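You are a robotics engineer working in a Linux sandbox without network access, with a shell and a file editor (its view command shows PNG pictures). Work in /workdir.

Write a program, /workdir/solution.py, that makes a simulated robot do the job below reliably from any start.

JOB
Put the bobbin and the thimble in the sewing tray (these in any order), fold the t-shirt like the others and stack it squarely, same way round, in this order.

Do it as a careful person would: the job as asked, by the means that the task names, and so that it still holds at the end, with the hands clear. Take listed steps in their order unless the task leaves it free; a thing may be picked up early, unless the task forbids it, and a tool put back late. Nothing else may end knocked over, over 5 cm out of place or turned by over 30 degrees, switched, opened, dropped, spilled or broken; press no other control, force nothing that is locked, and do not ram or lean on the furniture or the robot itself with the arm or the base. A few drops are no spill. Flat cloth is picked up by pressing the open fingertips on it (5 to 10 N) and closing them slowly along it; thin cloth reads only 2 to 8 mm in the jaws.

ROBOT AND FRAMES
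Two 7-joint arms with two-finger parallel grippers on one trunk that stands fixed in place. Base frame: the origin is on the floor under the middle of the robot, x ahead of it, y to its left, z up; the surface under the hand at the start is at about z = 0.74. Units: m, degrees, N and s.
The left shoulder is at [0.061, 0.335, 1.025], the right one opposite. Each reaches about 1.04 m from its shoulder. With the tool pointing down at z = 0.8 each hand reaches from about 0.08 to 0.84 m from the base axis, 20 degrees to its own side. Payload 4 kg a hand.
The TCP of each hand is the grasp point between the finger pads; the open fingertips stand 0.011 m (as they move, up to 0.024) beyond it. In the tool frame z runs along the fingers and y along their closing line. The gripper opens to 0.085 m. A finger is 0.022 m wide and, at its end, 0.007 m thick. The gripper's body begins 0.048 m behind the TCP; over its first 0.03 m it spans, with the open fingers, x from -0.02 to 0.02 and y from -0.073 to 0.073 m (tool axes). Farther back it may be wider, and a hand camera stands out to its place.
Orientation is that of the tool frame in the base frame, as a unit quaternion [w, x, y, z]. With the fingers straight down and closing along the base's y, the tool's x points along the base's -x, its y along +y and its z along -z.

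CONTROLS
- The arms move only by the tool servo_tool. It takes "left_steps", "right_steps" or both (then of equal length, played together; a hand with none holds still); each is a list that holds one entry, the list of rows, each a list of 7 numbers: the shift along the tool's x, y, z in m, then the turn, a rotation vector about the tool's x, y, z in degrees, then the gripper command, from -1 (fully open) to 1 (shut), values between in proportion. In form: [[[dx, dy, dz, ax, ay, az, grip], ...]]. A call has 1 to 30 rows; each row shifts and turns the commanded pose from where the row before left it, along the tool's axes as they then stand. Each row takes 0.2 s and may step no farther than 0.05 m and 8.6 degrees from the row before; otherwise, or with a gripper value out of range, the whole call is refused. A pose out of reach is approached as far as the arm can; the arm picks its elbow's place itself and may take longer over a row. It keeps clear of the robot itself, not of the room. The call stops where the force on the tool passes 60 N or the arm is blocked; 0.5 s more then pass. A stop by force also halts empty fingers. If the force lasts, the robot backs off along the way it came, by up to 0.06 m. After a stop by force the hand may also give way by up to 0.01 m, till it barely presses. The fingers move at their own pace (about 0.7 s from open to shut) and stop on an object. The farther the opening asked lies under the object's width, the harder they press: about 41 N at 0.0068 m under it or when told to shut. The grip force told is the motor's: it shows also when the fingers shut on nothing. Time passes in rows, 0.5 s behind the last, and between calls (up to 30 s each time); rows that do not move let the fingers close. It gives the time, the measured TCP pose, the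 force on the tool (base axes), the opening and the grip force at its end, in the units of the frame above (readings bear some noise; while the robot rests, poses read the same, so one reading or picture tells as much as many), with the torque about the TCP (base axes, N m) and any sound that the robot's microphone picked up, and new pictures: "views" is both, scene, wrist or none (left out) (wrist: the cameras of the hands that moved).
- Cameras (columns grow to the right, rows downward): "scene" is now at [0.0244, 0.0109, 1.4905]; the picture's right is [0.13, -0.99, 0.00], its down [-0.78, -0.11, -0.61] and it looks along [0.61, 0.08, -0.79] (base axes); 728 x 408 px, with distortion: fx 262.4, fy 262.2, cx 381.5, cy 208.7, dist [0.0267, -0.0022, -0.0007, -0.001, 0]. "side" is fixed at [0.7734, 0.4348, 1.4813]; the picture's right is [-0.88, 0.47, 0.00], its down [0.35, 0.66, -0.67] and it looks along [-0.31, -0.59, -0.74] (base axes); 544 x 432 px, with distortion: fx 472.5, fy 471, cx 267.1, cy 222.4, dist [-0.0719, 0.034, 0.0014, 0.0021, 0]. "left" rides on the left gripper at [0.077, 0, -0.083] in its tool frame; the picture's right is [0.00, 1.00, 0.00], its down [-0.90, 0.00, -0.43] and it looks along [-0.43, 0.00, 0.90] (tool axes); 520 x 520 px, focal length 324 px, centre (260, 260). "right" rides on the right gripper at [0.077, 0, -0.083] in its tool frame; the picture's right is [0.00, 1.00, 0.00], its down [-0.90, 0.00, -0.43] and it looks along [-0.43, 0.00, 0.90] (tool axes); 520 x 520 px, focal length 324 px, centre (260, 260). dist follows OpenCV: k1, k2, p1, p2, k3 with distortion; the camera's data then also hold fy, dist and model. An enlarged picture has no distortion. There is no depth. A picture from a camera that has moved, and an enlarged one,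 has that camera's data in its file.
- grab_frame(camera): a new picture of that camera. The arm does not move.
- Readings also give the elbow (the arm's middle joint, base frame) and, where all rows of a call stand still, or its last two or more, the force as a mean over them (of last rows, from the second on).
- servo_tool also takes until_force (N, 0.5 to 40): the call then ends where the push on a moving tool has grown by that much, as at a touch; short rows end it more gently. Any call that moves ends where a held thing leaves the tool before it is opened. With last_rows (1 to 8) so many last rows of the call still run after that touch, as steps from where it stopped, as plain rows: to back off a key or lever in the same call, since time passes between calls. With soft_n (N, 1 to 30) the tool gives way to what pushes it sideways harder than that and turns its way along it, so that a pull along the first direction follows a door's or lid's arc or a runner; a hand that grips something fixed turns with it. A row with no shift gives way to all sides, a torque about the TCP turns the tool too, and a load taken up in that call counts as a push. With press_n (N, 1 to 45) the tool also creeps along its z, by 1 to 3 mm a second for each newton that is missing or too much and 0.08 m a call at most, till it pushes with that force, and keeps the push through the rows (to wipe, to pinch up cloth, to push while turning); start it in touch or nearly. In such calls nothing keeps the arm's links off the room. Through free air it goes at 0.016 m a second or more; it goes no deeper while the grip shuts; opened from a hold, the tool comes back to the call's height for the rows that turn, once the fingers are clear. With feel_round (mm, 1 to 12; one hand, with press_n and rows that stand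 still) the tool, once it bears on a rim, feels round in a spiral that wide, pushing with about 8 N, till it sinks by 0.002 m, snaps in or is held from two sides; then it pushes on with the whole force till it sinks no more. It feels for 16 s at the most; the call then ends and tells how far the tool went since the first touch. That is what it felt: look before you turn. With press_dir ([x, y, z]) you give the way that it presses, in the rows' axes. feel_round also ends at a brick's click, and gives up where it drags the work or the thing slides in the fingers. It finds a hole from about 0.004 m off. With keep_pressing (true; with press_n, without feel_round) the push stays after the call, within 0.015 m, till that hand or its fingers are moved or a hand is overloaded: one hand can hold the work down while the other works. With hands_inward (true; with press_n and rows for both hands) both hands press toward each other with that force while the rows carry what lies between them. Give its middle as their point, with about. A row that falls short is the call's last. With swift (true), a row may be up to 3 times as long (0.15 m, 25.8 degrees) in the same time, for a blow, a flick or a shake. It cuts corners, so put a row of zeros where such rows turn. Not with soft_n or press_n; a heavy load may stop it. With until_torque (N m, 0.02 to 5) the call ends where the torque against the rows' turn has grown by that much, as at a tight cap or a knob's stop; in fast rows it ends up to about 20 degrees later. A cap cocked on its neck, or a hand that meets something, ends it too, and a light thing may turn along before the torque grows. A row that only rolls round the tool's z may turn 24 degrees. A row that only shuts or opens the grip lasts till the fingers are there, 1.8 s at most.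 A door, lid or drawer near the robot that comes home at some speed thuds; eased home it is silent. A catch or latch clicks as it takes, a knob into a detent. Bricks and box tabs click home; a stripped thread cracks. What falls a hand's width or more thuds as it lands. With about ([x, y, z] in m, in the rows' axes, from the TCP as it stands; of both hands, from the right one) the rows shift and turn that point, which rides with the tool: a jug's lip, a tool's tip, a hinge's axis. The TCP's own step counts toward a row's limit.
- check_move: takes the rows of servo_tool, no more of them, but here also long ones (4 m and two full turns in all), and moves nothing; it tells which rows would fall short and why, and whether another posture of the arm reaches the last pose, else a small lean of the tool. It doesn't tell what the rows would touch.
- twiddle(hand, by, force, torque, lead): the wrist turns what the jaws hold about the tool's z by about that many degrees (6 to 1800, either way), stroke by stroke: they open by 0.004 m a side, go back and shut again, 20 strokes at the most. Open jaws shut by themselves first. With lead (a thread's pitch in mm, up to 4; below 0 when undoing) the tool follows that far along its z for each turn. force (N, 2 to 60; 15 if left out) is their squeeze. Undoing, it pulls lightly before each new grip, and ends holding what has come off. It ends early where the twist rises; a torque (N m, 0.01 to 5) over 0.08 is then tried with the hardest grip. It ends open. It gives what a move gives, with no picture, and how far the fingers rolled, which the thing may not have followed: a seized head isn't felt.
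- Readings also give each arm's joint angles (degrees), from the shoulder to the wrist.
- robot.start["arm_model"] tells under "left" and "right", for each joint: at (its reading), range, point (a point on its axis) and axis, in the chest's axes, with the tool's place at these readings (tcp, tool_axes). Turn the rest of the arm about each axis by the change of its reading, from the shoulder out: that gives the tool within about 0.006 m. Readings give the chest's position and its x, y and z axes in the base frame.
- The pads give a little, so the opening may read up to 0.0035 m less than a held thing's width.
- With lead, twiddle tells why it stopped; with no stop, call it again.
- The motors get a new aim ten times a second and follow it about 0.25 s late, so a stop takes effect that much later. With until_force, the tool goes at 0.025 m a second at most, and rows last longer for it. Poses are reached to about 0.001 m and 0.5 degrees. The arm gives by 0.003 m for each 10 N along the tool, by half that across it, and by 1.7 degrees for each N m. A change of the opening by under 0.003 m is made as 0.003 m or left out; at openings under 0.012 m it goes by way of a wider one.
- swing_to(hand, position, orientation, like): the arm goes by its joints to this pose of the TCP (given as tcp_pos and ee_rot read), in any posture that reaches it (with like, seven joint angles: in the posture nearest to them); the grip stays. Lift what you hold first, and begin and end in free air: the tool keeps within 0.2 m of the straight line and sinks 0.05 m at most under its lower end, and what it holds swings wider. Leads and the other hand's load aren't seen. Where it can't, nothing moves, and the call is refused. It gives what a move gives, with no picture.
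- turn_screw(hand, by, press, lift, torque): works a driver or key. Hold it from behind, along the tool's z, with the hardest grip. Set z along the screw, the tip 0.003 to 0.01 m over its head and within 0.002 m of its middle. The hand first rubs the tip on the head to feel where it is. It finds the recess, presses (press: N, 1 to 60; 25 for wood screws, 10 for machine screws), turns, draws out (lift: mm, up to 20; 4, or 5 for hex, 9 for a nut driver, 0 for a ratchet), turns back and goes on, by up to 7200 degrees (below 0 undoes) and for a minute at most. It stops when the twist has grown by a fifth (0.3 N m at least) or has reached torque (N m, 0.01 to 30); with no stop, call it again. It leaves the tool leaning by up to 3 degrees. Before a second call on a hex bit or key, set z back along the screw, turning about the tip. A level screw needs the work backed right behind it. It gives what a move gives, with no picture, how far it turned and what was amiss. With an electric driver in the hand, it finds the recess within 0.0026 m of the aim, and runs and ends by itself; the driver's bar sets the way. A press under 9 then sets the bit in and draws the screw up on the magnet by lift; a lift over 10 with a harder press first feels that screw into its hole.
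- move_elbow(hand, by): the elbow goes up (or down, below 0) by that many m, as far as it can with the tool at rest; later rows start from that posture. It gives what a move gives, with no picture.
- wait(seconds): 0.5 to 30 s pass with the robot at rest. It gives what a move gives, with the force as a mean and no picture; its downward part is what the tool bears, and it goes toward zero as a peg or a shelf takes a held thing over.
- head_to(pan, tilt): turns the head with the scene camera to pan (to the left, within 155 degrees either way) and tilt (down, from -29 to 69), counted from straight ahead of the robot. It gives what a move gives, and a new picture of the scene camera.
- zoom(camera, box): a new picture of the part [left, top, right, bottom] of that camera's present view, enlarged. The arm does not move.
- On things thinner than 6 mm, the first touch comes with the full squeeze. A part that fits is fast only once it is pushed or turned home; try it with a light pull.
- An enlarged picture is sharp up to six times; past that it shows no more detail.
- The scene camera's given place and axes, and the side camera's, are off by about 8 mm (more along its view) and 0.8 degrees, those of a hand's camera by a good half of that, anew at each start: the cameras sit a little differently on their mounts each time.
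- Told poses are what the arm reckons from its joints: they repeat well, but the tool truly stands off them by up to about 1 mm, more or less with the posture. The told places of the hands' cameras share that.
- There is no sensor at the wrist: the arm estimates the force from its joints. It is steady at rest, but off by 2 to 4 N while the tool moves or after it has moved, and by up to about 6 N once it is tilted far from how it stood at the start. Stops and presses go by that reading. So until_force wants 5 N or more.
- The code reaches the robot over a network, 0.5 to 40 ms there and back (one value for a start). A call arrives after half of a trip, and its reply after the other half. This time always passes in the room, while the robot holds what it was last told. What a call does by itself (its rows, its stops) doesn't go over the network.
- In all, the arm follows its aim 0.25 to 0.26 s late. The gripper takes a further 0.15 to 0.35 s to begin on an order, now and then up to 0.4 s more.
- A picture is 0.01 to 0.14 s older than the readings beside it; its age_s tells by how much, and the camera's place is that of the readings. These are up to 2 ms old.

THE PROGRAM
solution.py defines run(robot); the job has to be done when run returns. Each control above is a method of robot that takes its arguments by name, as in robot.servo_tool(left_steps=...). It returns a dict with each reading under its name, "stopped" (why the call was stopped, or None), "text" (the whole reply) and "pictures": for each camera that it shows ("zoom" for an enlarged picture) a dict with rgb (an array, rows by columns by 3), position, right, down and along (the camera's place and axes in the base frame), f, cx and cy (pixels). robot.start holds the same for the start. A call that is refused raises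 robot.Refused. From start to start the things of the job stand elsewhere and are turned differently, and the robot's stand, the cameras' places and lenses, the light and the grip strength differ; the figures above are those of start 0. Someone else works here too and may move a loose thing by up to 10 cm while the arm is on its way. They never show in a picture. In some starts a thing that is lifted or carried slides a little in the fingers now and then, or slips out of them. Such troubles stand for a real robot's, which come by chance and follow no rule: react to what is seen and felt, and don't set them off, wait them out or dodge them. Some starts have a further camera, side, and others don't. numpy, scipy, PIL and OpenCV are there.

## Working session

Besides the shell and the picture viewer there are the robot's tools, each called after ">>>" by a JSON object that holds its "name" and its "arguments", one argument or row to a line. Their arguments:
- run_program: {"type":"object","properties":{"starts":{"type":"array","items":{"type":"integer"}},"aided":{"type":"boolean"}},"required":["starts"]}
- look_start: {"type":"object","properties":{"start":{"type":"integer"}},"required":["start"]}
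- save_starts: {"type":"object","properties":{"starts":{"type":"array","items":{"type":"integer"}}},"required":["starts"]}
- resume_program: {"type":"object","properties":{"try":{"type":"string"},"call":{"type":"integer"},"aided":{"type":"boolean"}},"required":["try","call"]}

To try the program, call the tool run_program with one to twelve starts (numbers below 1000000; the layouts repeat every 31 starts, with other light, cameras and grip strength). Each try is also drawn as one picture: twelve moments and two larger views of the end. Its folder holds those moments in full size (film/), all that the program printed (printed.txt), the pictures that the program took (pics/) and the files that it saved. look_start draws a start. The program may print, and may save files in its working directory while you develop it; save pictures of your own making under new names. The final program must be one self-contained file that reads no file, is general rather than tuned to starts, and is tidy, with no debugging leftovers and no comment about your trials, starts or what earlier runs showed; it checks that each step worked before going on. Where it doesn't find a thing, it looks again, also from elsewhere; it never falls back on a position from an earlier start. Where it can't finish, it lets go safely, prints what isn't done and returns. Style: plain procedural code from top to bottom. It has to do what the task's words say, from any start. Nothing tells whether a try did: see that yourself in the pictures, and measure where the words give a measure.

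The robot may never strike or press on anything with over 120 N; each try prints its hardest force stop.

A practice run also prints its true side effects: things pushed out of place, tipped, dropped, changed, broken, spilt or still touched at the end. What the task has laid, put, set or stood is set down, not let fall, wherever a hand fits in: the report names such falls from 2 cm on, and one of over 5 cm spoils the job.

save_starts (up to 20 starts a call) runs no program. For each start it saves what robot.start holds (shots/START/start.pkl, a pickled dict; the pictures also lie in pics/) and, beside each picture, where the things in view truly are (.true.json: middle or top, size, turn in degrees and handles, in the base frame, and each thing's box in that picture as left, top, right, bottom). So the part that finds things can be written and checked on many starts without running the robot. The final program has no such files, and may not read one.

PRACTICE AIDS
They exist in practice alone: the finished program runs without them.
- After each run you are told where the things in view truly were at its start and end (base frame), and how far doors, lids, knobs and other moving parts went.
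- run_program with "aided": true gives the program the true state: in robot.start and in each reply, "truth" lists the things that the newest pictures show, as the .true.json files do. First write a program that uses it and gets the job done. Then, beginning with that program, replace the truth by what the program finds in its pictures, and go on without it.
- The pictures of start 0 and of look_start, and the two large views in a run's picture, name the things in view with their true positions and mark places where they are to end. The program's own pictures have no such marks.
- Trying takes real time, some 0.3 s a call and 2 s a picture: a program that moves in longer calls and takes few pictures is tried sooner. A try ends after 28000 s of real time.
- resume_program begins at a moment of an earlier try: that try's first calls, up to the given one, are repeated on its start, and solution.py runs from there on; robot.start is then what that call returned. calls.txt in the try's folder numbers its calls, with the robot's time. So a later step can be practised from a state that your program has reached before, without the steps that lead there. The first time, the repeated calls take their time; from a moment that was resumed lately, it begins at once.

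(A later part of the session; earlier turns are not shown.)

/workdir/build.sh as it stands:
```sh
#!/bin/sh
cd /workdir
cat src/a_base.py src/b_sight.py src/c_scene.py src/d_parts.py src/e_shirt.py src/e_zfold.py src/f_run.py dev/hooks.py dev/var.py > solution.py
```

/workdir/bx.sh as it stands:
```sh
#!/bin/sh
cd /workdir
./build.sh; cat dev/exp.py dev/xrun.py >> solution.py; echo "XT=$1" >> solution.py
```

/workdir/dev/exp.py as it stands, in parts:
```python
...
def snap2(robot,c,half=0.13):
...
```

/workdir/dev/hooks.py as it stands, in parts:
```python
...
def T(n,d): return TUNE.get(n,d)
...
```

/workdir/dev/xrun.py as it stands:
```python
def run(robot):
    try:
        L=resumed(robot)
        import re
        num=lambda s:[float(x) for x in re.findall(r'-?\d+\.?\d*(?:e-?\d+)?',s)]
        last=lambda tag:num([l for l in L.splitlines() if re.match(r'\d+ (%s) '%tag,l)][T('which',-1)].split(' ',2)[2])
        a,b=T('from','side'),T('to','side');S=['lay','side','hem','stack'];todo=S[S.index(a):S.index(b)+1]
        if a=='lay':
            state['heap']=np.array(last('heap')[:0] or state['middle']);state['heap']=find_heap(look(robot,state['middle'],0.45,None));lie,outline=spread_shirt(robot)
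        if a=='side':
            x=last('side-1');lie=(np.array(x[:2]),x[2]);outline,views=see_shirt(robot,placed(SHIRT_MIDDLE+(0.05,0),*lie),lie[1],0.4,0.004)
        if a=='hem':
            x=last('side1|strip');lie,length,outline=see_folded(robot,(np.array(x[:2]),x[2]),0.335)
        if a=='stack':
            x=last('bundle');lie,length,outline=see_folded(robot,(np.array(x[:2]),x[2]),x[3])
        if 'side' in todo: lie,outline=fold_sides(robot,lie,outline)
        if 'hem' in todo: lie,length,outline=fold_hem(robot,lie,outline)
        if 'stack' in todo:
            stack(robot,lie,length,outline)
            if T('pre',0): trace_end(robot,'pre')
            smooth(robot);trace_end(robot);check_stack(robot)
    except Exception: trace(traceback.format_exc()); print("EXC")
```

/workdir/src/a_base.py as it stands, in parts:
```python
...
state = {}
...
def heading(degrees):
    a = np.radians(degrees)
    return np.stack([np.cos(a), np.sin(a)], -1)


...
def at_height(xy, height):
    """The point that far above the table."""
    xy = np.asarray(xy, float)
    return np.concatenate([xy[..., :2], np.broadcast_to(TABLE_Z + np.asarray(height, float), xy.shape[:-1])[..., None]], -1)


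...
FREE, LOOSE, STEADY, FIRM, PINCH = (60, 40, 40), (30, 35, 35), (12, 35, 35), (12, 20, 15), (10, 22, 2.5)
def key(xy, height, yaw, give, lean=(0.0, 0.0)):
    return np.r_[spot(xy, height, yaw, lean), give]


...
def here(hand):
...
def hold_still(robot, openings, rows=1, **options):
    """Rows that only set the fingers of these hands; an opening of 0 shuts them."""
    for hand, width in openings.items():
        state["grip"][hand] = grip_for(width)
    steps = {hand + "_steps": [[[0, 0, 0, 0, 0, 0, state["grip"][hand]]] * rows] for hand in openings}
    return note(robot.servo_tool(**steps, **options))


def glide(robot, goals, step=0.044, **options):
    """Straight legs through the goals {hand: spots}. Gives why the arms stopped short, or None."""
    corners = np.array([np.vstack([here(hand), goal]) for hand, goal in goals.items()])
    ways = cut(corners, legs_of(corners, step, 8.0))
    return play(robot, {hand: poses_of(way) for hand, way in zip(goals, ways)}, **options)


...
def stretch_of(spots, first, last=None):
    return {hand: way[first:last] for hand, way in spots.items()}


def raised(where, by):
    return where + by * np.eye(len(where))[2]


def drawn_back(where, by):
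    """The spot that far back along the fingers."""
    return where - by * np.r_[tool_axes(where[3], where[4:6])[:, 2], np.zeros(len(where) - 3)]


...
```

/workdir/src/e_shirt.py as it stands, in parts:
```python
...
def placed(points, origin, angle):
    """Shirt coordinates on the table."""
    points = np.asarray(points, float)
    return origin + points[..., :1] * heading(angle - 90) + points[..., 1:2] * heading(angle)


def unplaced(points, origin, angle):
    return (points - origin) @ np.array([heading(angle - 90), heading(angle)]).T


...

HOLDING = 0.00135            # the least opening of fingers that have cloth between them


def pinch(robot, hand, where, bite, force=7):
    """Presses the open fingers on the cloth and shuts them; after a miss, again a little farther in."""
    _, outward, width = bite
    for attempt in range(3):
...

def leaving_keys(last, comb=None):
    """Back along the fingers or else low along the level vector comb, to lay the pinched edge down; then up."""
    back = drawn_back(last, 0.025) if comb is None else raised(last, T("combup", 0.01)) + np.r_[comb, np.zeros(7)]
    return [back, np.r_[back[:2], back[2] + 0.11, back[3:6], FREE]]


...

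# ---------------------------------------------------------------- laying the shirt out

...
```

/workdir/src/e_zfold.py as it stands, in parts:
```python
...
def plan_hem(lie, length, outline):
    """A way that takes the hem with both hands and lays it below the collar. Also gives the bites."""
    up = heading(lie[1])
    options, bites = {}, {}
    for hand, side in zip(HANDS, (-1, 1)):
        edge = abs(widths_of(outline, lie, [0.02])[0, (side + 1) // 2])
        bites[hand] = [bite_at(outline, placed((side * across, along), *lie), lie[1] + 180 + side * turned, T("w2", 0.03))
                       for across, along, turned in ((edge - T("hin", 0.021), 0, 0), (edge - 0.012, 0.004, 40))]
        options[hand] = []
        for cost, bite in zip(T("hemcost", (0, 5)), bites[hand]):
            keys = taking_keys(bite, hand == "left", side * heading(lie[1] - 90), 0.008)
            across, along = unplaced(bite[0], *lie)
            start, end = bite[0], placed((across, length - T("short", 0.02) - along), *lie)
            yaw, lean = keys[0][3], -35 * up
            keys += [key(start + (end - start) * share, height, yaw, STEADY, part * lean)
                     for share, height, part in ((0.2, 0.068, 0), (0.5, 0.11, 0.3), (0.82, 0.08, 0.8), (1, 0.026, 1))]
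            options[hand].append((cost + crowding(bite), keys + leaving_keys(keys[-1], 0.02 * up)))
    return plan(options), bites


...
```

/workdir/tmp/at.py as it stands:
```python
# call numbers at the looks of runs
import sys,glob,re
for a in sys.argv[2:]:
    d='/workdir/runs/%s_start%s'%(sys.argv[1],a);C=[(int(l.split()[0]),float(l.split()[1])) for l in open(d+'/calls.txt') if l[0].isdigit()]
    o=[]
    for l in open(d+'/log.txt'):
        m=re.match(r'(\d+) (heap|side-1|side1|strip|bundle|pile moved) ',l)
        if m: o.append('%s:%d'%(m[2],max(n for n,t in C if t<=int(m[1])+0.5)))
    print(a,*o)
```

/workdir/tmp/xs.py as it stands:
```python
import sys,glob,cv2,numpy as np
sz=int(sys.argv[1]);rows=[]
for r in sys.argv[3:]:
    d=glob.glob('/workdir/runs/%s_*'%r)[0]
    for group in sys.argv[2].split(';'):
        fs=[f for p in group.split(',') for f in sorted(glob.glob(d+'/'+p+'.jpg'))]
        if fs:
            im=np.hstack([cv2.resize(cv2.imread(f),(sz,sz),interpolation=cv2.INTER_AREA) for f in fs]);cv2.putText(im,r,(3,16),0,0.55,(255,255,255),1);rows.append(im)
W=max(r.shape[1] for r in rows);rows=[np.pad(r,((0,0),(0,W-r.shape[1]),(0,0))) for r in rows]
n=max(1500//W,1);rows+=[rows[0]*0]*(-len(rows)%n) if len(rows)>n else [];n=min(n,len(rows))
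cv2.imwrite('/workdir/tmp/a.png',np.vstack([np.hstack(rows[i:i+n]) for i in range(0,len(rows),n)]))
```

View /workdir/tmp/a.png

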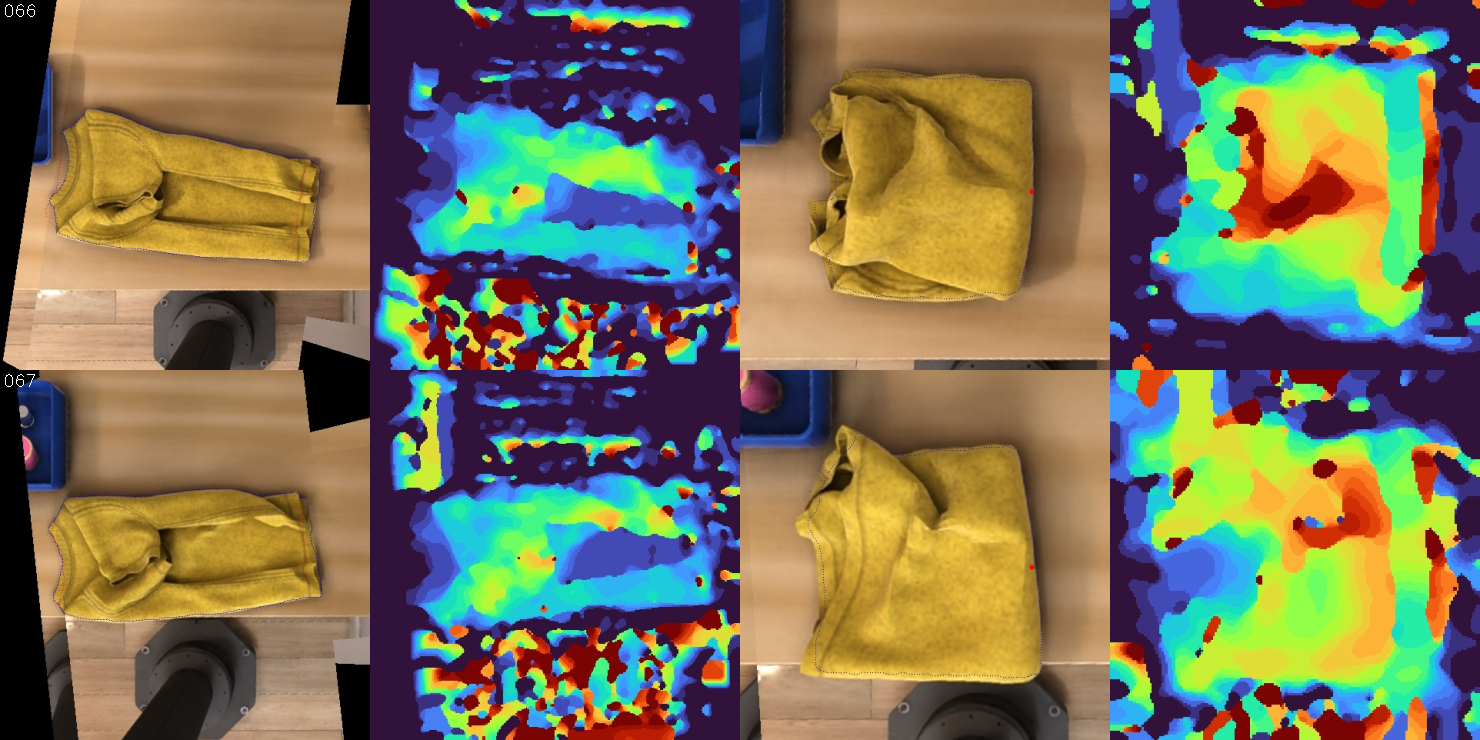

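```bash
cd /workdir && python3 - <<'E'
p='/workdir/dev/xrun.py';s=open(p).read()
s='''
carry0,let_go0=carry,let_go
def filmsnap(robot,hands):
    c=np.mean([here(h)[:3] for h in hands],0);c[2]=max(c[2]-0.04,0.77)
    if len(hands)==2 and 'film_at' in state: c=(c+state['film_at'])/2
    snap2(robot,c,T('half',0.14))
def carry(robot,goals,step=0.03):
    if not T('film',0): return carry0(robot,goals,step)
    for k in range(len(next(iter(goals.values())))):
        ok=carry0(robot,stretch_of(goals,k,k+1),step);filmsnap(robot,goals)
    return ok
def let_go(robot,hands,onward=None,width=0.02):
    if not T('film',0) or not onward: return let_go0(robot,hands,onward,width)
    hold_still(robot,{hand:width for hand in hands});filmsnap(robot,hands)
    glide(robot,stretch_of(onward,0,1),0.025);filmsnap(robot,hands)
    let_go0(robot,hands,stretch_of(onward,1),width)
'''+s
s=s.replace("        if 'side' in todo:","        if a=='hem': state['film_at']=at_height(placed((0,0.17),*lie),0.03)\n        if 'side' in todo:")
open(p,'w').write(s)
p='/workdir/src/e_zfold.py';s=open(p).read()
s=s.replace("((0.2, 0.068, 0), (0.5, 0.11, 0.3), (0.82, 0.08, 0.8), (1, 0.026, 1))]",'T("arc", ((0.2, 0.068, 0), (0.5, 0.11, 0.3), (0.82, 0.08, 0.8), (1, 0.026, 1)))]')
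open(p,'w').write(s)
E
head -3 runs/067_start719/calls.txt; python3 tmp/at.py 067 719; python3 tmp/at.py 066 722; ls runs/061_start7{19,22}/pics/000_*png; sh bx.sh "{'run':'061','from':'hem','to':'hem','film':1}"
```

```text
1 11.1 s swing_to
2 19.1 s swing_to
3 19.8 s servo_tool
719 side1:109 bundle:129
722 side1:112 strip:126 bundle:156
runs/061_start719/pics/000_left.png
runs/061_start719/pics/000_right.png
runs/061_start719/pics/000_scene.png
runs/061_start719/pics/000_side.png
runs/061_start722/pics/000_left.png
runs/061_start722/pics/000_right.png
runs/061_start722/pics/000_scene.png
runs/061_start722/pics/000_side.png
```

>>> {"name": "resume_program", "arguments": {
  "try": "067_start719",
  "call": 109
}}

```text
start 719: the program ran to its end; ended at 354 s after 48 calls; force stops 0; side effects: none; picture: runs/068_start719/film.png
truly, at the start (base frame, m): bobbin middle [0.608, -0.175, 0.759], turned -174.0 degrees; tee tray top [0.632, 0.04, 0.744], turned 0.0 degrees; thimble middle [0.417, -0.244, 0.751], turned 21.0 degrees; baby t-shirt middle [0.715, -0.252, 0.763], its own corners (two of the hem, then the upper outer ends) [[0.765, -0.307, 0.775], [0.614, -0.292, 0.742], [0.711, -0.155, 0.741], [0.786, -0.291, 0.767]], the middle of its top edge [0.776, -0.305, 0.742], 25% lying open; end cheek middle [0.555, 0.175, 0.771], turned 0.0 degrees; reel divider middle [0.517, 0.19, 0.771], turned 0.0 degrees; sewing tray middle [0.632, 0.04, 0.754], turned 0.0 degrees; reel divider middle [0.593, 0.19, 0.771], turned 0.0 degrees; reel divider middle [0.631, 0.19, 0.771], turned 0.0 degrees; end cheek middle [0.669, 0.175, 0.771], turned 0.0 degrees; upright holder middle [0.612, 0.19, 0.747], turned 0.0 degrees; reel divider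 middle [0.707, 0.19, 0.771], turned 0.0 degrees; folded baby t-shirt middle [0.781, -0.456, 0.77], turned -76.0 degrees; folded baby t-shirt middle [0.788, -0.445, 0.75], turned -78.0 degrees
truly, at the end (base frame, m): bobbin middle [0.608, 0.041, 0.763], turned 156.0 degrees; tee tray top [0.632, 0.04, 0.744], turned 0.0 degrees; thimble middle [0.658, 0.042, 0.755], turned 81.0 degrees; baby t-shirt middle [0.478, -0.095, 0.754], its own corners (two of the hem, then the upper outer ends) [[0.539, -0.028, 0.76], [0.421, 0.0, 0.752], [0.501, -0.121, 0.747], [0.452, -0.083, 0.755]], the middle of its top edge [0.478, -0.013, 0.742], 28% lying open; sewing tray middle [0.632, 0.04, 0.754], turned 0.0 degrees; guide bar middle [0.486, 0.375, 0.764], turned -180.0 degrees; rod knob middle [0.517, 0.375, 0.759], turned -180.0 degrees; reel divider middle [0.517, 0.19, 0.771], turned 0.0 degrees; reel rod middle [0.55, 0.378, 0.764], turned -180.0 degrees; end cheek middle [0.555, 0.175, 0.771], turned 0.0 degrees; rod holder middle [0.517, 0.375, 0.752], turned -90.0 degrees; reel divider middle [0.593, 0.19, 0.771], turned 0.0 degrees; reel divider middle [0.631, 0.19, 0.771], turned 0.0 degrees; upright holder middle [0.612, 0.19, 0.747], turned 0.0 degrees; end cheek middle [0.669, 0.175, 0.771], turned 0.0 degrees; reel divider middle [0.707, 0.19, 0.771], turned 0.0 degrees
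```

```bash
cd /workdir && python3 tmp/xs.py 245 'mside*;mscene*;strip_*,bundle_*' 068; grep -h -A2 'route hem' runs/068*/log.txt | cut -c1-220
```

```text
286 route hem 5.633 {'left': 0, 'right': 0} real 13 (273.5 273.5)
286     left (3,12,-6) (1,17,-0) (5,13,-3) (5,19,-1) (4,14,8) (5,13,-21) (7,0,-31) (8,-5,-34) (9,-5,-36) (23,3,-31)
286     right (-176,-5,-1) (-176,-3,0) (-175,-7,2) (-176,-9,-1) (-176,-11,1) (-175,-6,-1) (-172,-8,-12) (-174,-16,-18) (-174,-17,-21) (-160,-7,-25)
```

View /workdir/tmp/a.png

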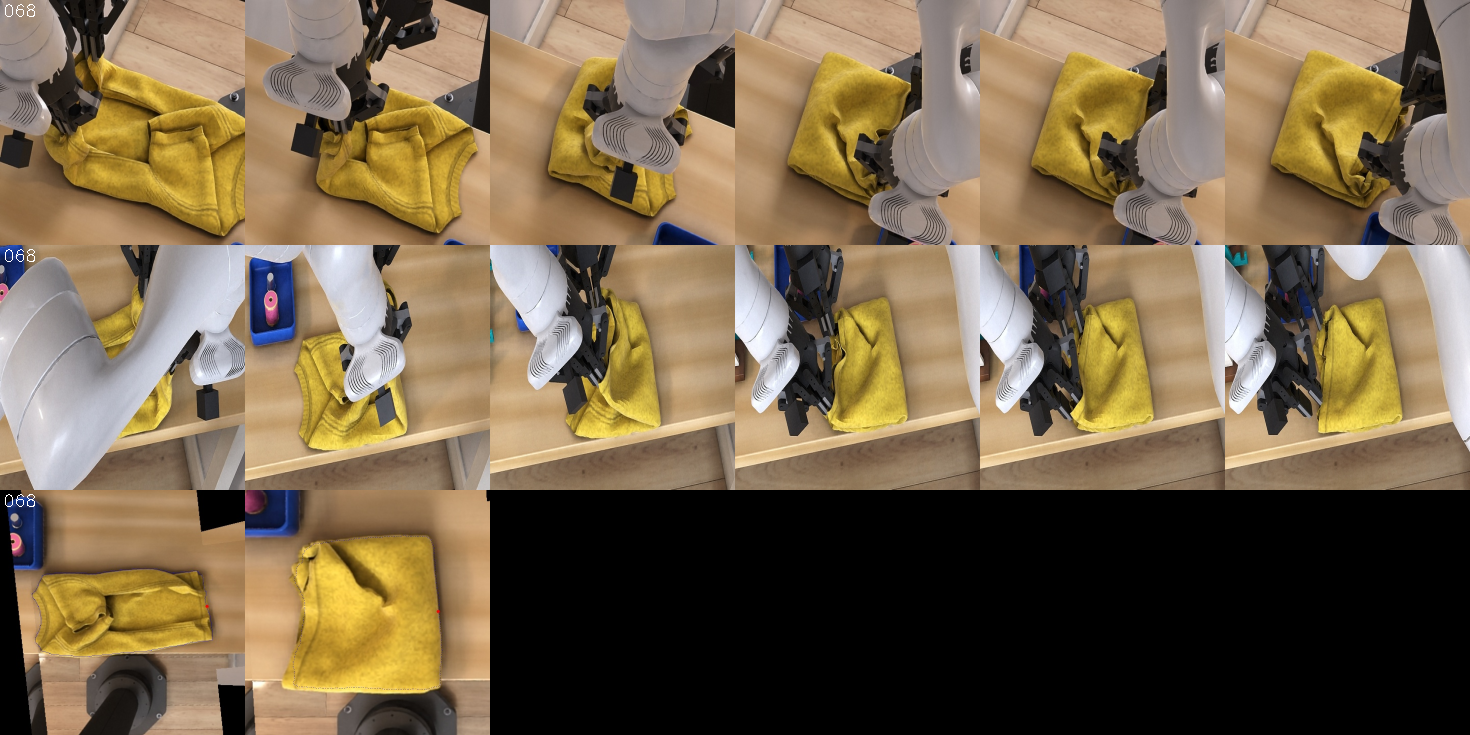

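```bash
cd /workdir && sh bx.sh "{'run':'061','from':'hem','to':'hem','film':1,'arc':((0.12,0.095,0),(0.5,0.15,0.3),(0.86,0.1,0.8),(1,0.026,1))}"
```

```text
(no output)
```

>>> {"name": "resume_program", "arguments": {
  "try": "067_start719",
  "call": 109
}}

```text
start 719: the program ran to its end; ended at 357 s after 48 calls; force stops 0; side effects: none; picture: runs/069_start719/film.png
truly, at the start (base frame, m): bobbin middle [0.608, -0.175, 0.759], turned -174.0 degrees; tee tray top [0.632, 0.04, 0.744], turned 0.0 degrees; thimble middle [0.417, -0.244, 0.751], turned 21.0 degrees; baby t-shirt middle [0.715, -0.252, 0.763], its own corners (two of the hem, then the upper outer ends) [[0.765, -0.307, 0.775], [0.614, -0.292, 0.742], [0.711, -0.155, 0.741], [0.786, -0.291, 0.767]], the middle of its top edge [0.776, -0.305, 0.742], 25% lying open; end cheek middle [0.555, 0.175, 0.771], turned 0.0 degrees; reel divider middle [0.517, 0.19, 0.771], turned 0.0 degrees; sewing tray middle [0.632, 0.04, 0.754], turned 0.0 degrees; reel divider middle [0.593, 0.19, 0.771], turned 0.0 degrees; reel divider middle [0.631, 0.19, 0.771], turned 0.0 degrees; end cheek middle [0.669, 0.175, 0.771], turned 0.0 degrees; upright holder middle [0.612, 0.19, 0.747], turned 0.0 degrees; reel divider middle [0.707, 0.19, 0.771], turned 0.0 degrees; folded baby t-shirt middle [0.781, -0.456, 0.77], turned -76.0 degrees; folded baby t-shirt middle [0.788, -0.445, 0.75], turned -78.0 degrees
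truly, at the end (base frame, m): bobbin middle [0.608, 0.041, 0.763], turned 156.0 degrees; tee tray top [0.632, 0.04, 0.744], turned 0.0 degrees; thimble middle [0.658, 0.042, 0.755], turned 81.0 degrees; baby t-shirt middle [0.478, -0.094, 0.754], its own corners (two of the hem, then the upper outer ends) [[0.533, -0.034, 0.757], [0.423, 0.005, 0.748], [0.5, -0.121, 0.747], [0.453, -0.086, 0.757]], the middle of its top edge [0.475, -0.013, 0.742], 29% lying open; sewing tray middle [0.632, 0.04, 0.754], turned 0.0 degrees; guide bar middle [0.486, 0.375, 0.764], turned -180.0 degrees; rod knob middle [0.517, 0.375, 0.759], turned -180.0 degrees; reel divider middle [0.517, 0.19, 0.771], turned 0.0 degrees; reel rod middle [0.55, 0.378, 0.764], turned -180.0 degrees; end cheek middle [0.555, 0.175, 0.771], turned 0.0 degrees; rod holder middle [0.517, 0.375, 0.752], turned -90.0 degrees; reel divider middle [0.593, 0.19, 0.771], turned 0.0 degrees; reel divider middle [0.631, 0.19, 0.771], turned 0.0 degrees; upright holder middle [0.612, 0.19, 0.747], turned 0.0 degrees; end cheek middle [0.669, 0.175, 0.771], turned 0.0 degrees; reel divider middle [0.707, 0.19, 0.771], turned 0.0 degrees
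```

>>> {"name": "resume_program", "arguments": {
  "try": "066_start722",
  "call": 126
}}

```text
start 722: the program ran to its end; ended at 439 s after 47 calls; force stops 0; side effects: none; picture: runs/070_start722/film.png
truly, at the start (base frame, m): bobbin middle [0.456, 0.015, 0.759], turned -32.0 degrees; tee tray top [0.582, 0.14, 0.744], turned 0.0 degrees; thimble middle [0.544, -0.222, 0.751], turned -56.0 degrees; baby t-shirt middle [0.693, -0.075, 0.763], its own corners (two of the hem, then the upper outer ends) [[0.737, -0.134, 0.775], [0.589, -0.104, 0.742], [0.699, 0.022, 0.741], [0.76, -0.121, 0.767]], the middle of its top edge [0.749, -0.133, 0.742], 25% lying open; reel divider middle [0.467, 0.29, 0.771], turned 0.0 degrees; end cheek middle [0.505, 0.275, 0.771], turned 0.0 degrees; folded baby t-shirt middle [0.617, -0.396, 0.77], turned -88.0 degrees; sewing tray middle [0.582, 0.14, 0.754], turned 0.0 degrees; reel divider middle [0.543, 0.29, 0.771], turned 0.0 degrees; folded baby t-shirt middle [0.625, -0.393, 0.75], turned -91.0 degrees; reel divider middle [0.581, 0.29, 0.771], turned 0.0 degrees; upright holder middle [0.562, 0.29, 0.747], turned 0.0 degrees; end cheek middle [0.619, 0.275, 0.771], turned 0.0 degrees; reel divider middle [0.657, 0.29, 0.771], turned 0.0 degrees
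truly, at the end (base frame, m): bobbin middle [0.557, 0.142, 0.763], turned -2.0 degrees; tee tray top [0.582, 0.14, 0.744], turned 0.0 degrees; thimble middle [0.608, 0.141, 0.755], turned -72.0 degrees; baby t-shirt middle [0.485, -0.026, 0.753], its own corners (two of the hem, then the upper outer ends) [[0.531, 0.076, 0.747], [0.45, 0.069, 0.744], [0.49, -0.045, 0.753], [0.458, -0.002, 0.754]], the middle of its top edge [0.497, 0.048, 0.742], 29% lying open; sewing tray middle [0.582, 0.14, 0.754], turned 0.0 degrees; guide bar middle [0.435, 0.475, 0.764], turned -180.0 degrees; rod knob middle [0.467, 0.475, 0.759], turned -180.0 degrees; reel rod middle [0.499, 0.478, 0.764], turned -180.0 degrees; rod holder middle [0.467, 0.475, 0.752], turned -90.0 degrees; reel divider middle [0.467, 0.29, 0.771], turned 0.0 degrees; end cheek middle [0.505, 0.275, 0.771], turned 0.0 degrees; reel divider middle [0.543, 0.29, 0.771], turned 0.0 degrees; reel divider middle [0.581, 0.29, 0.771], turned 0.0 degrees; end cheek middle [0.619, 0.275, 0.771], turned 0.0 degrees; upright holder middle [0.562, 0.29, 0.747], turned 0.0 degrees; dispenser board middle [0.631, 0.475, 0.75], turned -90.0 degrees
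```

```bash
cd /workdir && python3 tmp/xs.py 245 'mside*;mscene0[2-6],bundle_*' 069 070; grep -h -A2 'route hem' runs/0{69,70}*/log.txt | cut -c1-220
```

```text
286 route hem 6.203 {'left': 0, 'right': 0} real 14 (273.4 273.4)
286     left (-0,19,-2) (1,17,-0) (6,11,-5) (10,16,-10) (5,10,0) (5,11,-14) (6,4,-28) (7,-3,-30) (8,-2,-29) (23,6,-25)
286     right (-176,-0,1) (-176,-2,1) (-175,-7,3) (-176,-10,-1) (-175,-15,14) (-175,-8,4) (-175,-12,-12) (-175,-12,-12) (-174,-16,-15) (-155,-7,-23)
--
358 route hem 7.911 {'left': 0, 'right': 0} real 31 (264.8 264.8)
358     left (-6,13,10) (-5,4,-0) (-10,6,7) (-11,18,14) (-2,25,23) (-5,21,-19) (-3,4,-25) (-1,-0,-26) (1,1,-25) (5,6,-31)
358     right (-188,-5,-1) (-187,-4,-2) (-186,-7,-4) (-186,-5,0) (-187,1,6) (-185,-10,-1) (-183,-9,-2) (-183,-10,-4) (-183,-9,-4) (-170,-4,-16)
```

View /workdir/tmp/a.png

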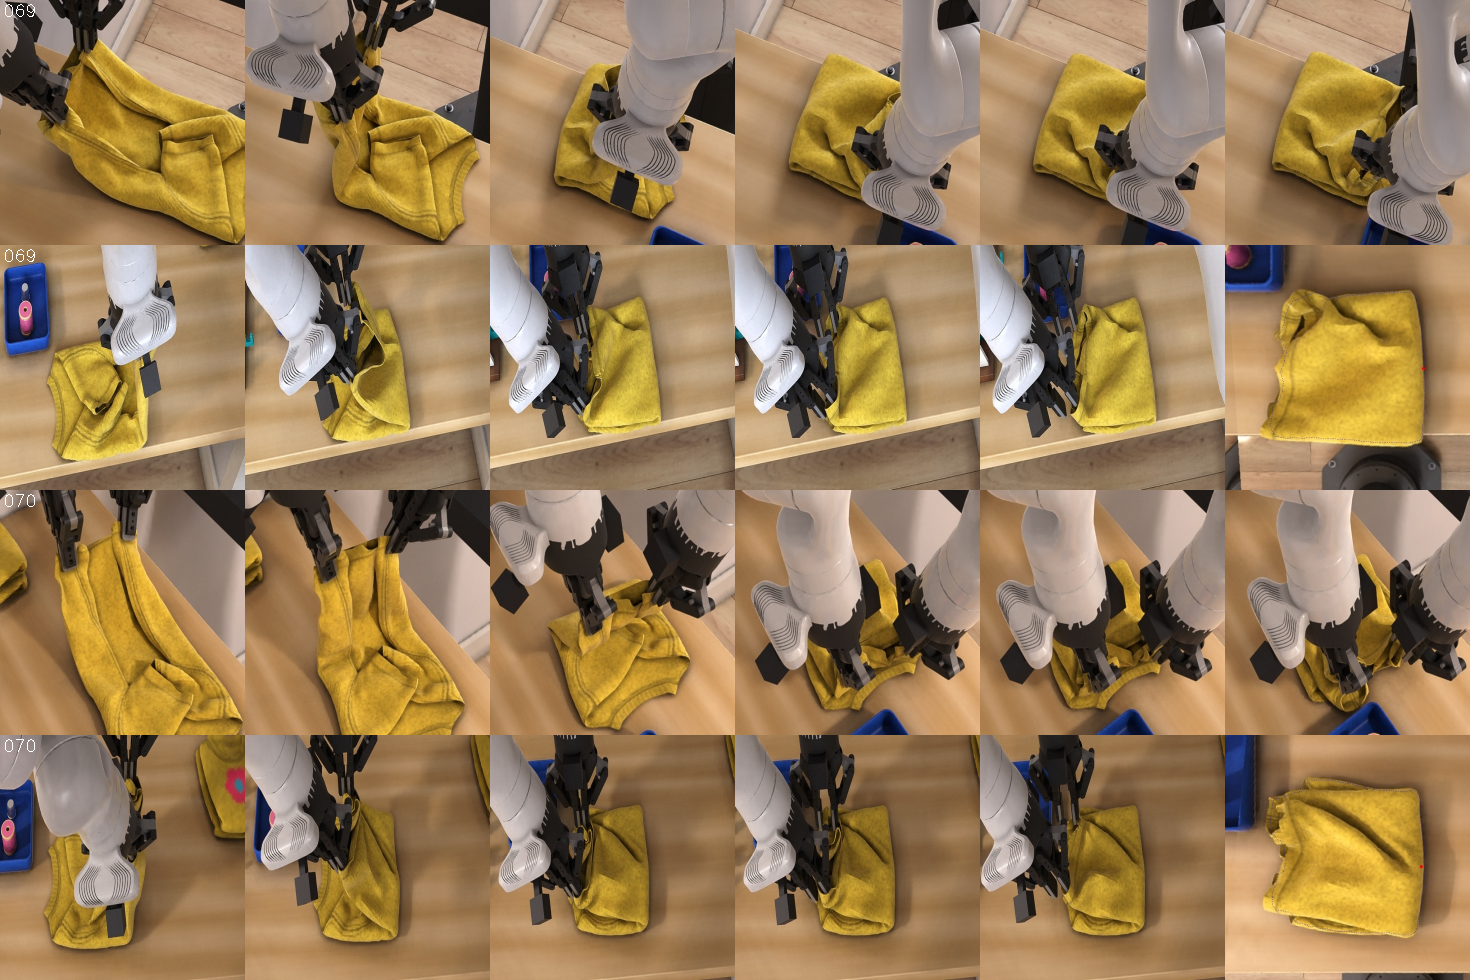

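```bash
cd /workdir && python3 - <<'E'
p='/workdir/src/e_zfold.py';s=open(p).read()
s=s.replace('''            start, end = bite[0], placed((across, length - T("short", 0.02) - along), *lie)
''','''            across += side * T("spread", (0, 0))[side > 0]
            start, end = placed((across, along), *lie), placed((across, length - T("short", 0.02) - along), *lie)
''')
open(p,'w').write(s)
E
sh bx.sh "{'run':'061','from':'hem','to':'hem','film':1,'arc':((0.12,0.09,0),(0.5,0.14,0.3),(0.86,0.095,0.8),(1,0.026,1)),'spread':(0.004,0.012)}"
```

```text
(no output)
```

>>> {"name": "resume_program", "arguments": {
  "try": "067_start719",
  "call": 109
}}

```text
start 719: the program ran to its end; ended at 355 s after 51 calls; force stops 0; side effects: none; picture: runs/071_start719/film.png
truly, at the start (base frame, m): bobbin middle [0.608, -0.175, 0.759], turned -174.0 degrees; tee tray top [0.632, 0.04, 0.744], turned 0.0 degrees; thimble middle [0.417, -0.244, 0.751], turned 21.0 degrees; baby t-shirt middle [0.715, -0.252, 0.763], its own corners (two of the hem, then the upper outer ends) [[0.765, -0.307, 0.775], [0.614, -0.292, 0.742], [0.711, -0.155, 0.741], [0.786, -0.291, 0.767]], the middle of its top edge [0.776, -0.305, 0.742], 25% lying open; end cheek middle [0.555, 0.175, 0.771], turned 0.0 degrees; reel divider middle [0.517, 0.19, 0.771], turned 0.0 degrees; sewing tray middle [0.632, 0.04, 0.754], turned 0.0 degrees; reel divider middle [0.593, 0.19, 0.771], turned 0.0 degrees; reel divider middle [0.631, 0.19, 0.771], turned 0.0 degrees; end cheek middle [0.669, 0.175, 0.771], turned 0.0 degrees; upright holder middle [0.612, 0.19, 0.747], turned 0.0 degrees; reel divider middle [0.707, 0.19, 0.771], turned 0.0 degrees; folded baby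 t-shirt middle [0.781, -0.456, 0.77], turned -76.0 degrees; folded baby t-shirt middle [0.788, -0.445, 0.75], turned -78.0 degrees
truly, at the end (base frame, m): bobbin middle [0.608, 0.041, 0.763], turned 156.0 degrees; tee tray top [0.632, 0.04, 0.744], turned 0.0 degrees; thimble middle [0.658, 0.042, 0.755], turned 81.0 degrees; baby t-shirt middle [0.476, -0.088, 0.753], its own corners (two of the hem, then the upper outer ends) [[0.533, 0.002, 0.748], [0.422, 0.015, 0.742], [0.496, -0.118, 0.747], [0.45, -0.076, 0.754]], the middle of its top edge [0.479, -0.009, 0.742], 30% lying open; sewing tray middle [0.632, 0.04, 0.754], turned 0.0 degrees; guide bar middle [0.486, 0.375, 0.764], turned -180.0 degrees; rod knob middle [0.517, 0.375, 0.759], turned -180.0 degrees; reel divider middle [0.517, 0.19, 0.771], turned 0.0 degrees; reel rod middle [0.55, 0.378, 0.764], turned -180.0 degrees; end cheek middle [0.555, 0.175, 0.771], turned 0.0 degrees; rod holder middle [0.517, 0.375, 0.752], turned -90.0 degrees; reel divider middle [0.593, 0.19, 0.771], turned 0.0 degrees; reel divider middle [0.631, 0.19, 0.771], turned 0.0 degrees; upright holder middle [0.612, 0.19, 0.747], turned 0.0 degrees; end cheek middle [0.669, 0.175, 0.771], turned 0.0 degrees; reel divider middle [0.707, 0.19, 0.771], turned 0.0 degrees
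```

>>> {"name": "resume_program", "arguments": {
  "try": "066_start722",
  "call": 126
}}

```text
start 722: the program ran to its end; ended at 456 s after 60 calls; force stops 0; side effects: none; picture: runs/072_start722/film.png
truly, at the start (base frame, m): bobbin middle [0.456, 0.015, 0.759], turned -32.0 degrees; tee tray top [0.582, 0.14, 0.744], turned 0.0 degrees; thimble middle [0.544, -0.222, 0.751], turned -56.0 degrees; baby t-shirt middle [0.693, -0.075, 0.763], its own corners (two of the hem, then the upper outer ends) [[0.737, -0.134, 0.775], [0.589, -0.104, 0.742], [0.699, 0.022, 0.741], [0.76, -0.121, 0.767]], the middle of its top edge [0.749, -0.133, 0.742], 25% lying open; reel divider middle [0.467, 0.29, 0.771], turned 0.0 degrees; end cheek middle [0.505, 0.275, 0.771], turned 0.0 degrees; folded baby t-shirt middle [0.617, -0.396, 0.77], turned -88.0 degrees; sewing tray middle [0.582, 0.14, 0.754], turned 0.0 degrees; reel divider middle [0.543, 0.29, 0.771], turned 0.0 degrees; folded baby t-shirt middle [0.625, -0.393, 0.75], turned -91.0 degrees; reel divider middle [0.581, 0.29, 0.771], turned 0.0 degrees; upright holder middle [0.562, 0.29, 0.747], turned 0.0 degrees; end cheek middle [0.619, 0.275, 0.771], turned 0.0 degrees; reel divider middle [0.657, 0.29, 0.771], turned 0.0 degrees
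truly, at the end (base frame, m): bobbin middle [0.557, 0.142, 0.763], turned -2.0 degrees; tee tray top [0.582, 0.14, 0.744], turned 0.0 degrees; thimble middle [0.608, 0.141, 0.755], turned -72.0 degrees; baby t-shirt middle [0.487, -0.028, 0.753], its own corners (two of the hem, then the upper outer ends) [[0.534, 0.057, 0.748], [0.452, 0.057, 0.751], [0.49, -0.04, 0.753], [0.459, 0.003, 0.753]], the middle of its top edge [0.495, 0.054, 0.742], 29% lying open; sewing tray middle [0.582, 0.14, 0.754], turned 0.0 degrees; guide bar middle [0.435, 0.475, 0.764], turned -180.0 degrees; rod knob middle [0.467, 0.475, 0.759], turned -180.0 degrees; reel rod middle [0.499, 0.478, 0.764], turned -180.0 degrees; rod holder middle [0.467, 0.475, 0.752], turned -90.0 degrees; reel divider middle [0.467, 0.29, 0.771], turned 0.0 degrees; end cheek middle [0.505, 0.275, 0.771], turned 0.0 degrees; reel divider middle [0.543, 0.29, 0.771], turned 0.0 degrees; reel divider middle [0.581, 0.29, 0.771], turned 0.0 degrees; end cheek middle [0.619, 0.275, 0.771], turned 0.0 degrees; upright holder middle [0.562, 0.29, 0.747], turned 0.0 degrees; dispenser board middle [0.631, 0.475, 0.75], turned -90.0 degrees
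```

```bash
cd /workdir && python3 tmp/xs.py 245 'mside0[1236],mscene03,bundle_*' 071 072
```

```text
(no output)
```

View /workdir/tmp/a.png

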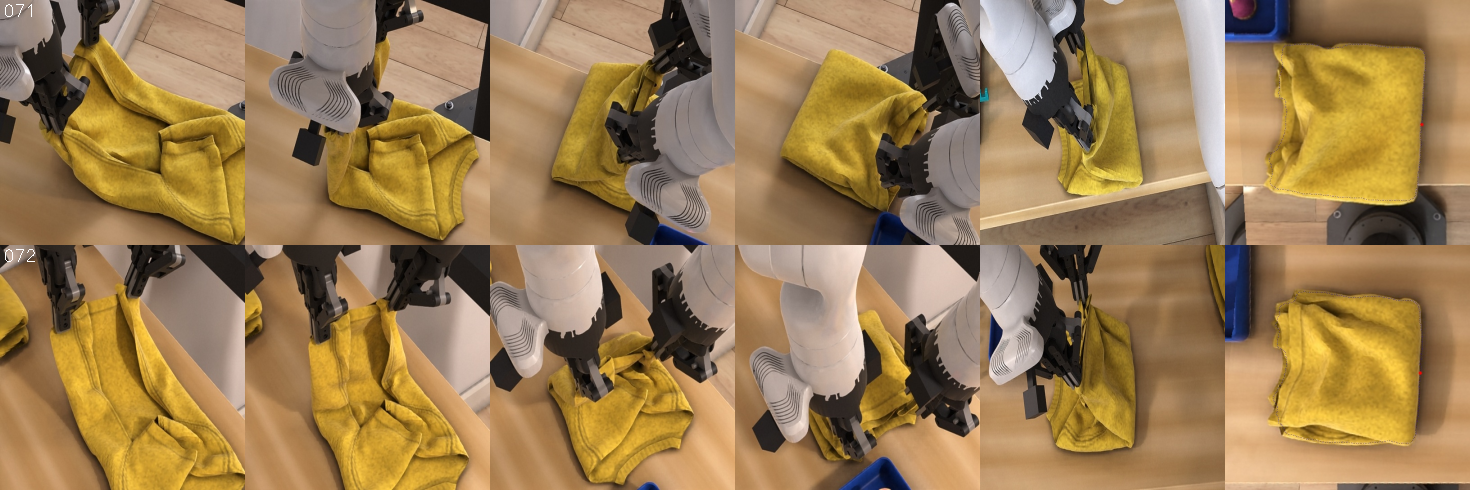

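```bash
cd /workdir && python3 - <<'E'
p='/workdir/src/e_zfold.py';s=open(p).read()
s=s.replace('T("spread", (0, 0))','T("spread", (0.004, 0.012))').replace('((0.2, 0.068, 0), (0.5, 0.11, 0.3), (0.82, 0.08, 0.8), (1, 0.026, 1))','((0.12, 0.09, 0), (0.5, 0.14, 0.3), (0.86, 0.095, 0.8), (1, 0.026, 1))')
open(p,'w').write(s)
p='/workdir/src/e_shirt.py';s=open(p).read()
a=s.index('def leaving_keys');b=s.index('# ---------------------------------------------------------------- laying')
s=s[:a]+'''def leaving_keys(last, comb=None, rise=0.01):
    """Back along the fingers or else low along the level vector comb, to lay the pinched edge down; then up."""
    back = drawn_back(last, 0.025) if comb is None else raised(last, rise) + np.r_[comb, np.zeros(7)]
    return [back, np.r_[back[:2], back[2] + 0.11, back[3:6], FREE]]


def folding_keys(hand, start, lie, side, yaw, twist, lean):
    """The keys that carry the sleeve (left hand) or the hem's corner (right hand) from its place in the flat shirt
    over onto the back, and leave it there. The hand twists on the way, as the edge that it holds does."""
    heights = {"left": (0.06, 0.072, 0.048, 0.028), "right": (0.03, 0.04, 0.03, 0.016)}[hand]
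    crease, stretch = T("creases", CREASES)[hand, side]
    across, up = unplaced(start, *lie)
    end, outward = placed((2 * side * crease - across, up + stretch), *lie), side * heading(lie[1] - 90)
    keys = [key(start + (end - start) * share, height, yaw + twist * share, give, part * lean * outward) for height, (share, part, give) in
            zip(heights, ((0.25, 0.15, STEADY), (0.5, 0.45, STEADY), (0.8, 0.85, STEADY), (1, 1, FIRM)))]
    return keys + leaving_keys(keys[-1], -0.025 * outward if (hand, side) == ("right", 1) else None, 0.0)


'''+s[b:]
s=s.replace('''HOLDING = 0.00135            # the least opening of fingers that have cloth between them
''','''HOLDING = 0.00135            # the least opening of fingers that have cloth between them

# For each hand, and the shirt's near side (-1) or far side (1): how far from the middle line the hand folds it, and
# how far the hand goes toward the collar meanwhile to keep the side taut.
CREASES = {("left", -1): (0.1, 0.0), ("right", -1): (0.069, 0.0), ("left", 1): (0.095, 0.009), ("right", 1): (0.07, -0.009)}
''')
open(p,'w').write(s)
E
./build.sh; timeout 500 python3 tmp/dry.py 3 2>&1 | cut -c1-200 | grep -E 'route|Error|GIVE|END'
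```

```text
67 route lay 2.136 {'left': 0, 'right': 0} real 10 None
104 route side 12.15 {'left': 0, 'right': 0} real 14 (-35 -0.00032)
130 route first 35.95 {'left': 0, 'right': 0} real 24 None
130 route slide 0.01148 {'left': 0, 'right': 0} real 34 None
153 route hem 4.58 {'left': 0, 'right': 0} real 42 (258 258)
188 route first 1045 {'right': 0} real 45 None
188 route slide 0 {'left': 0} real 47 None
207 route stack 3.482 {'right': 0} real 48 None
252 END real 48
```

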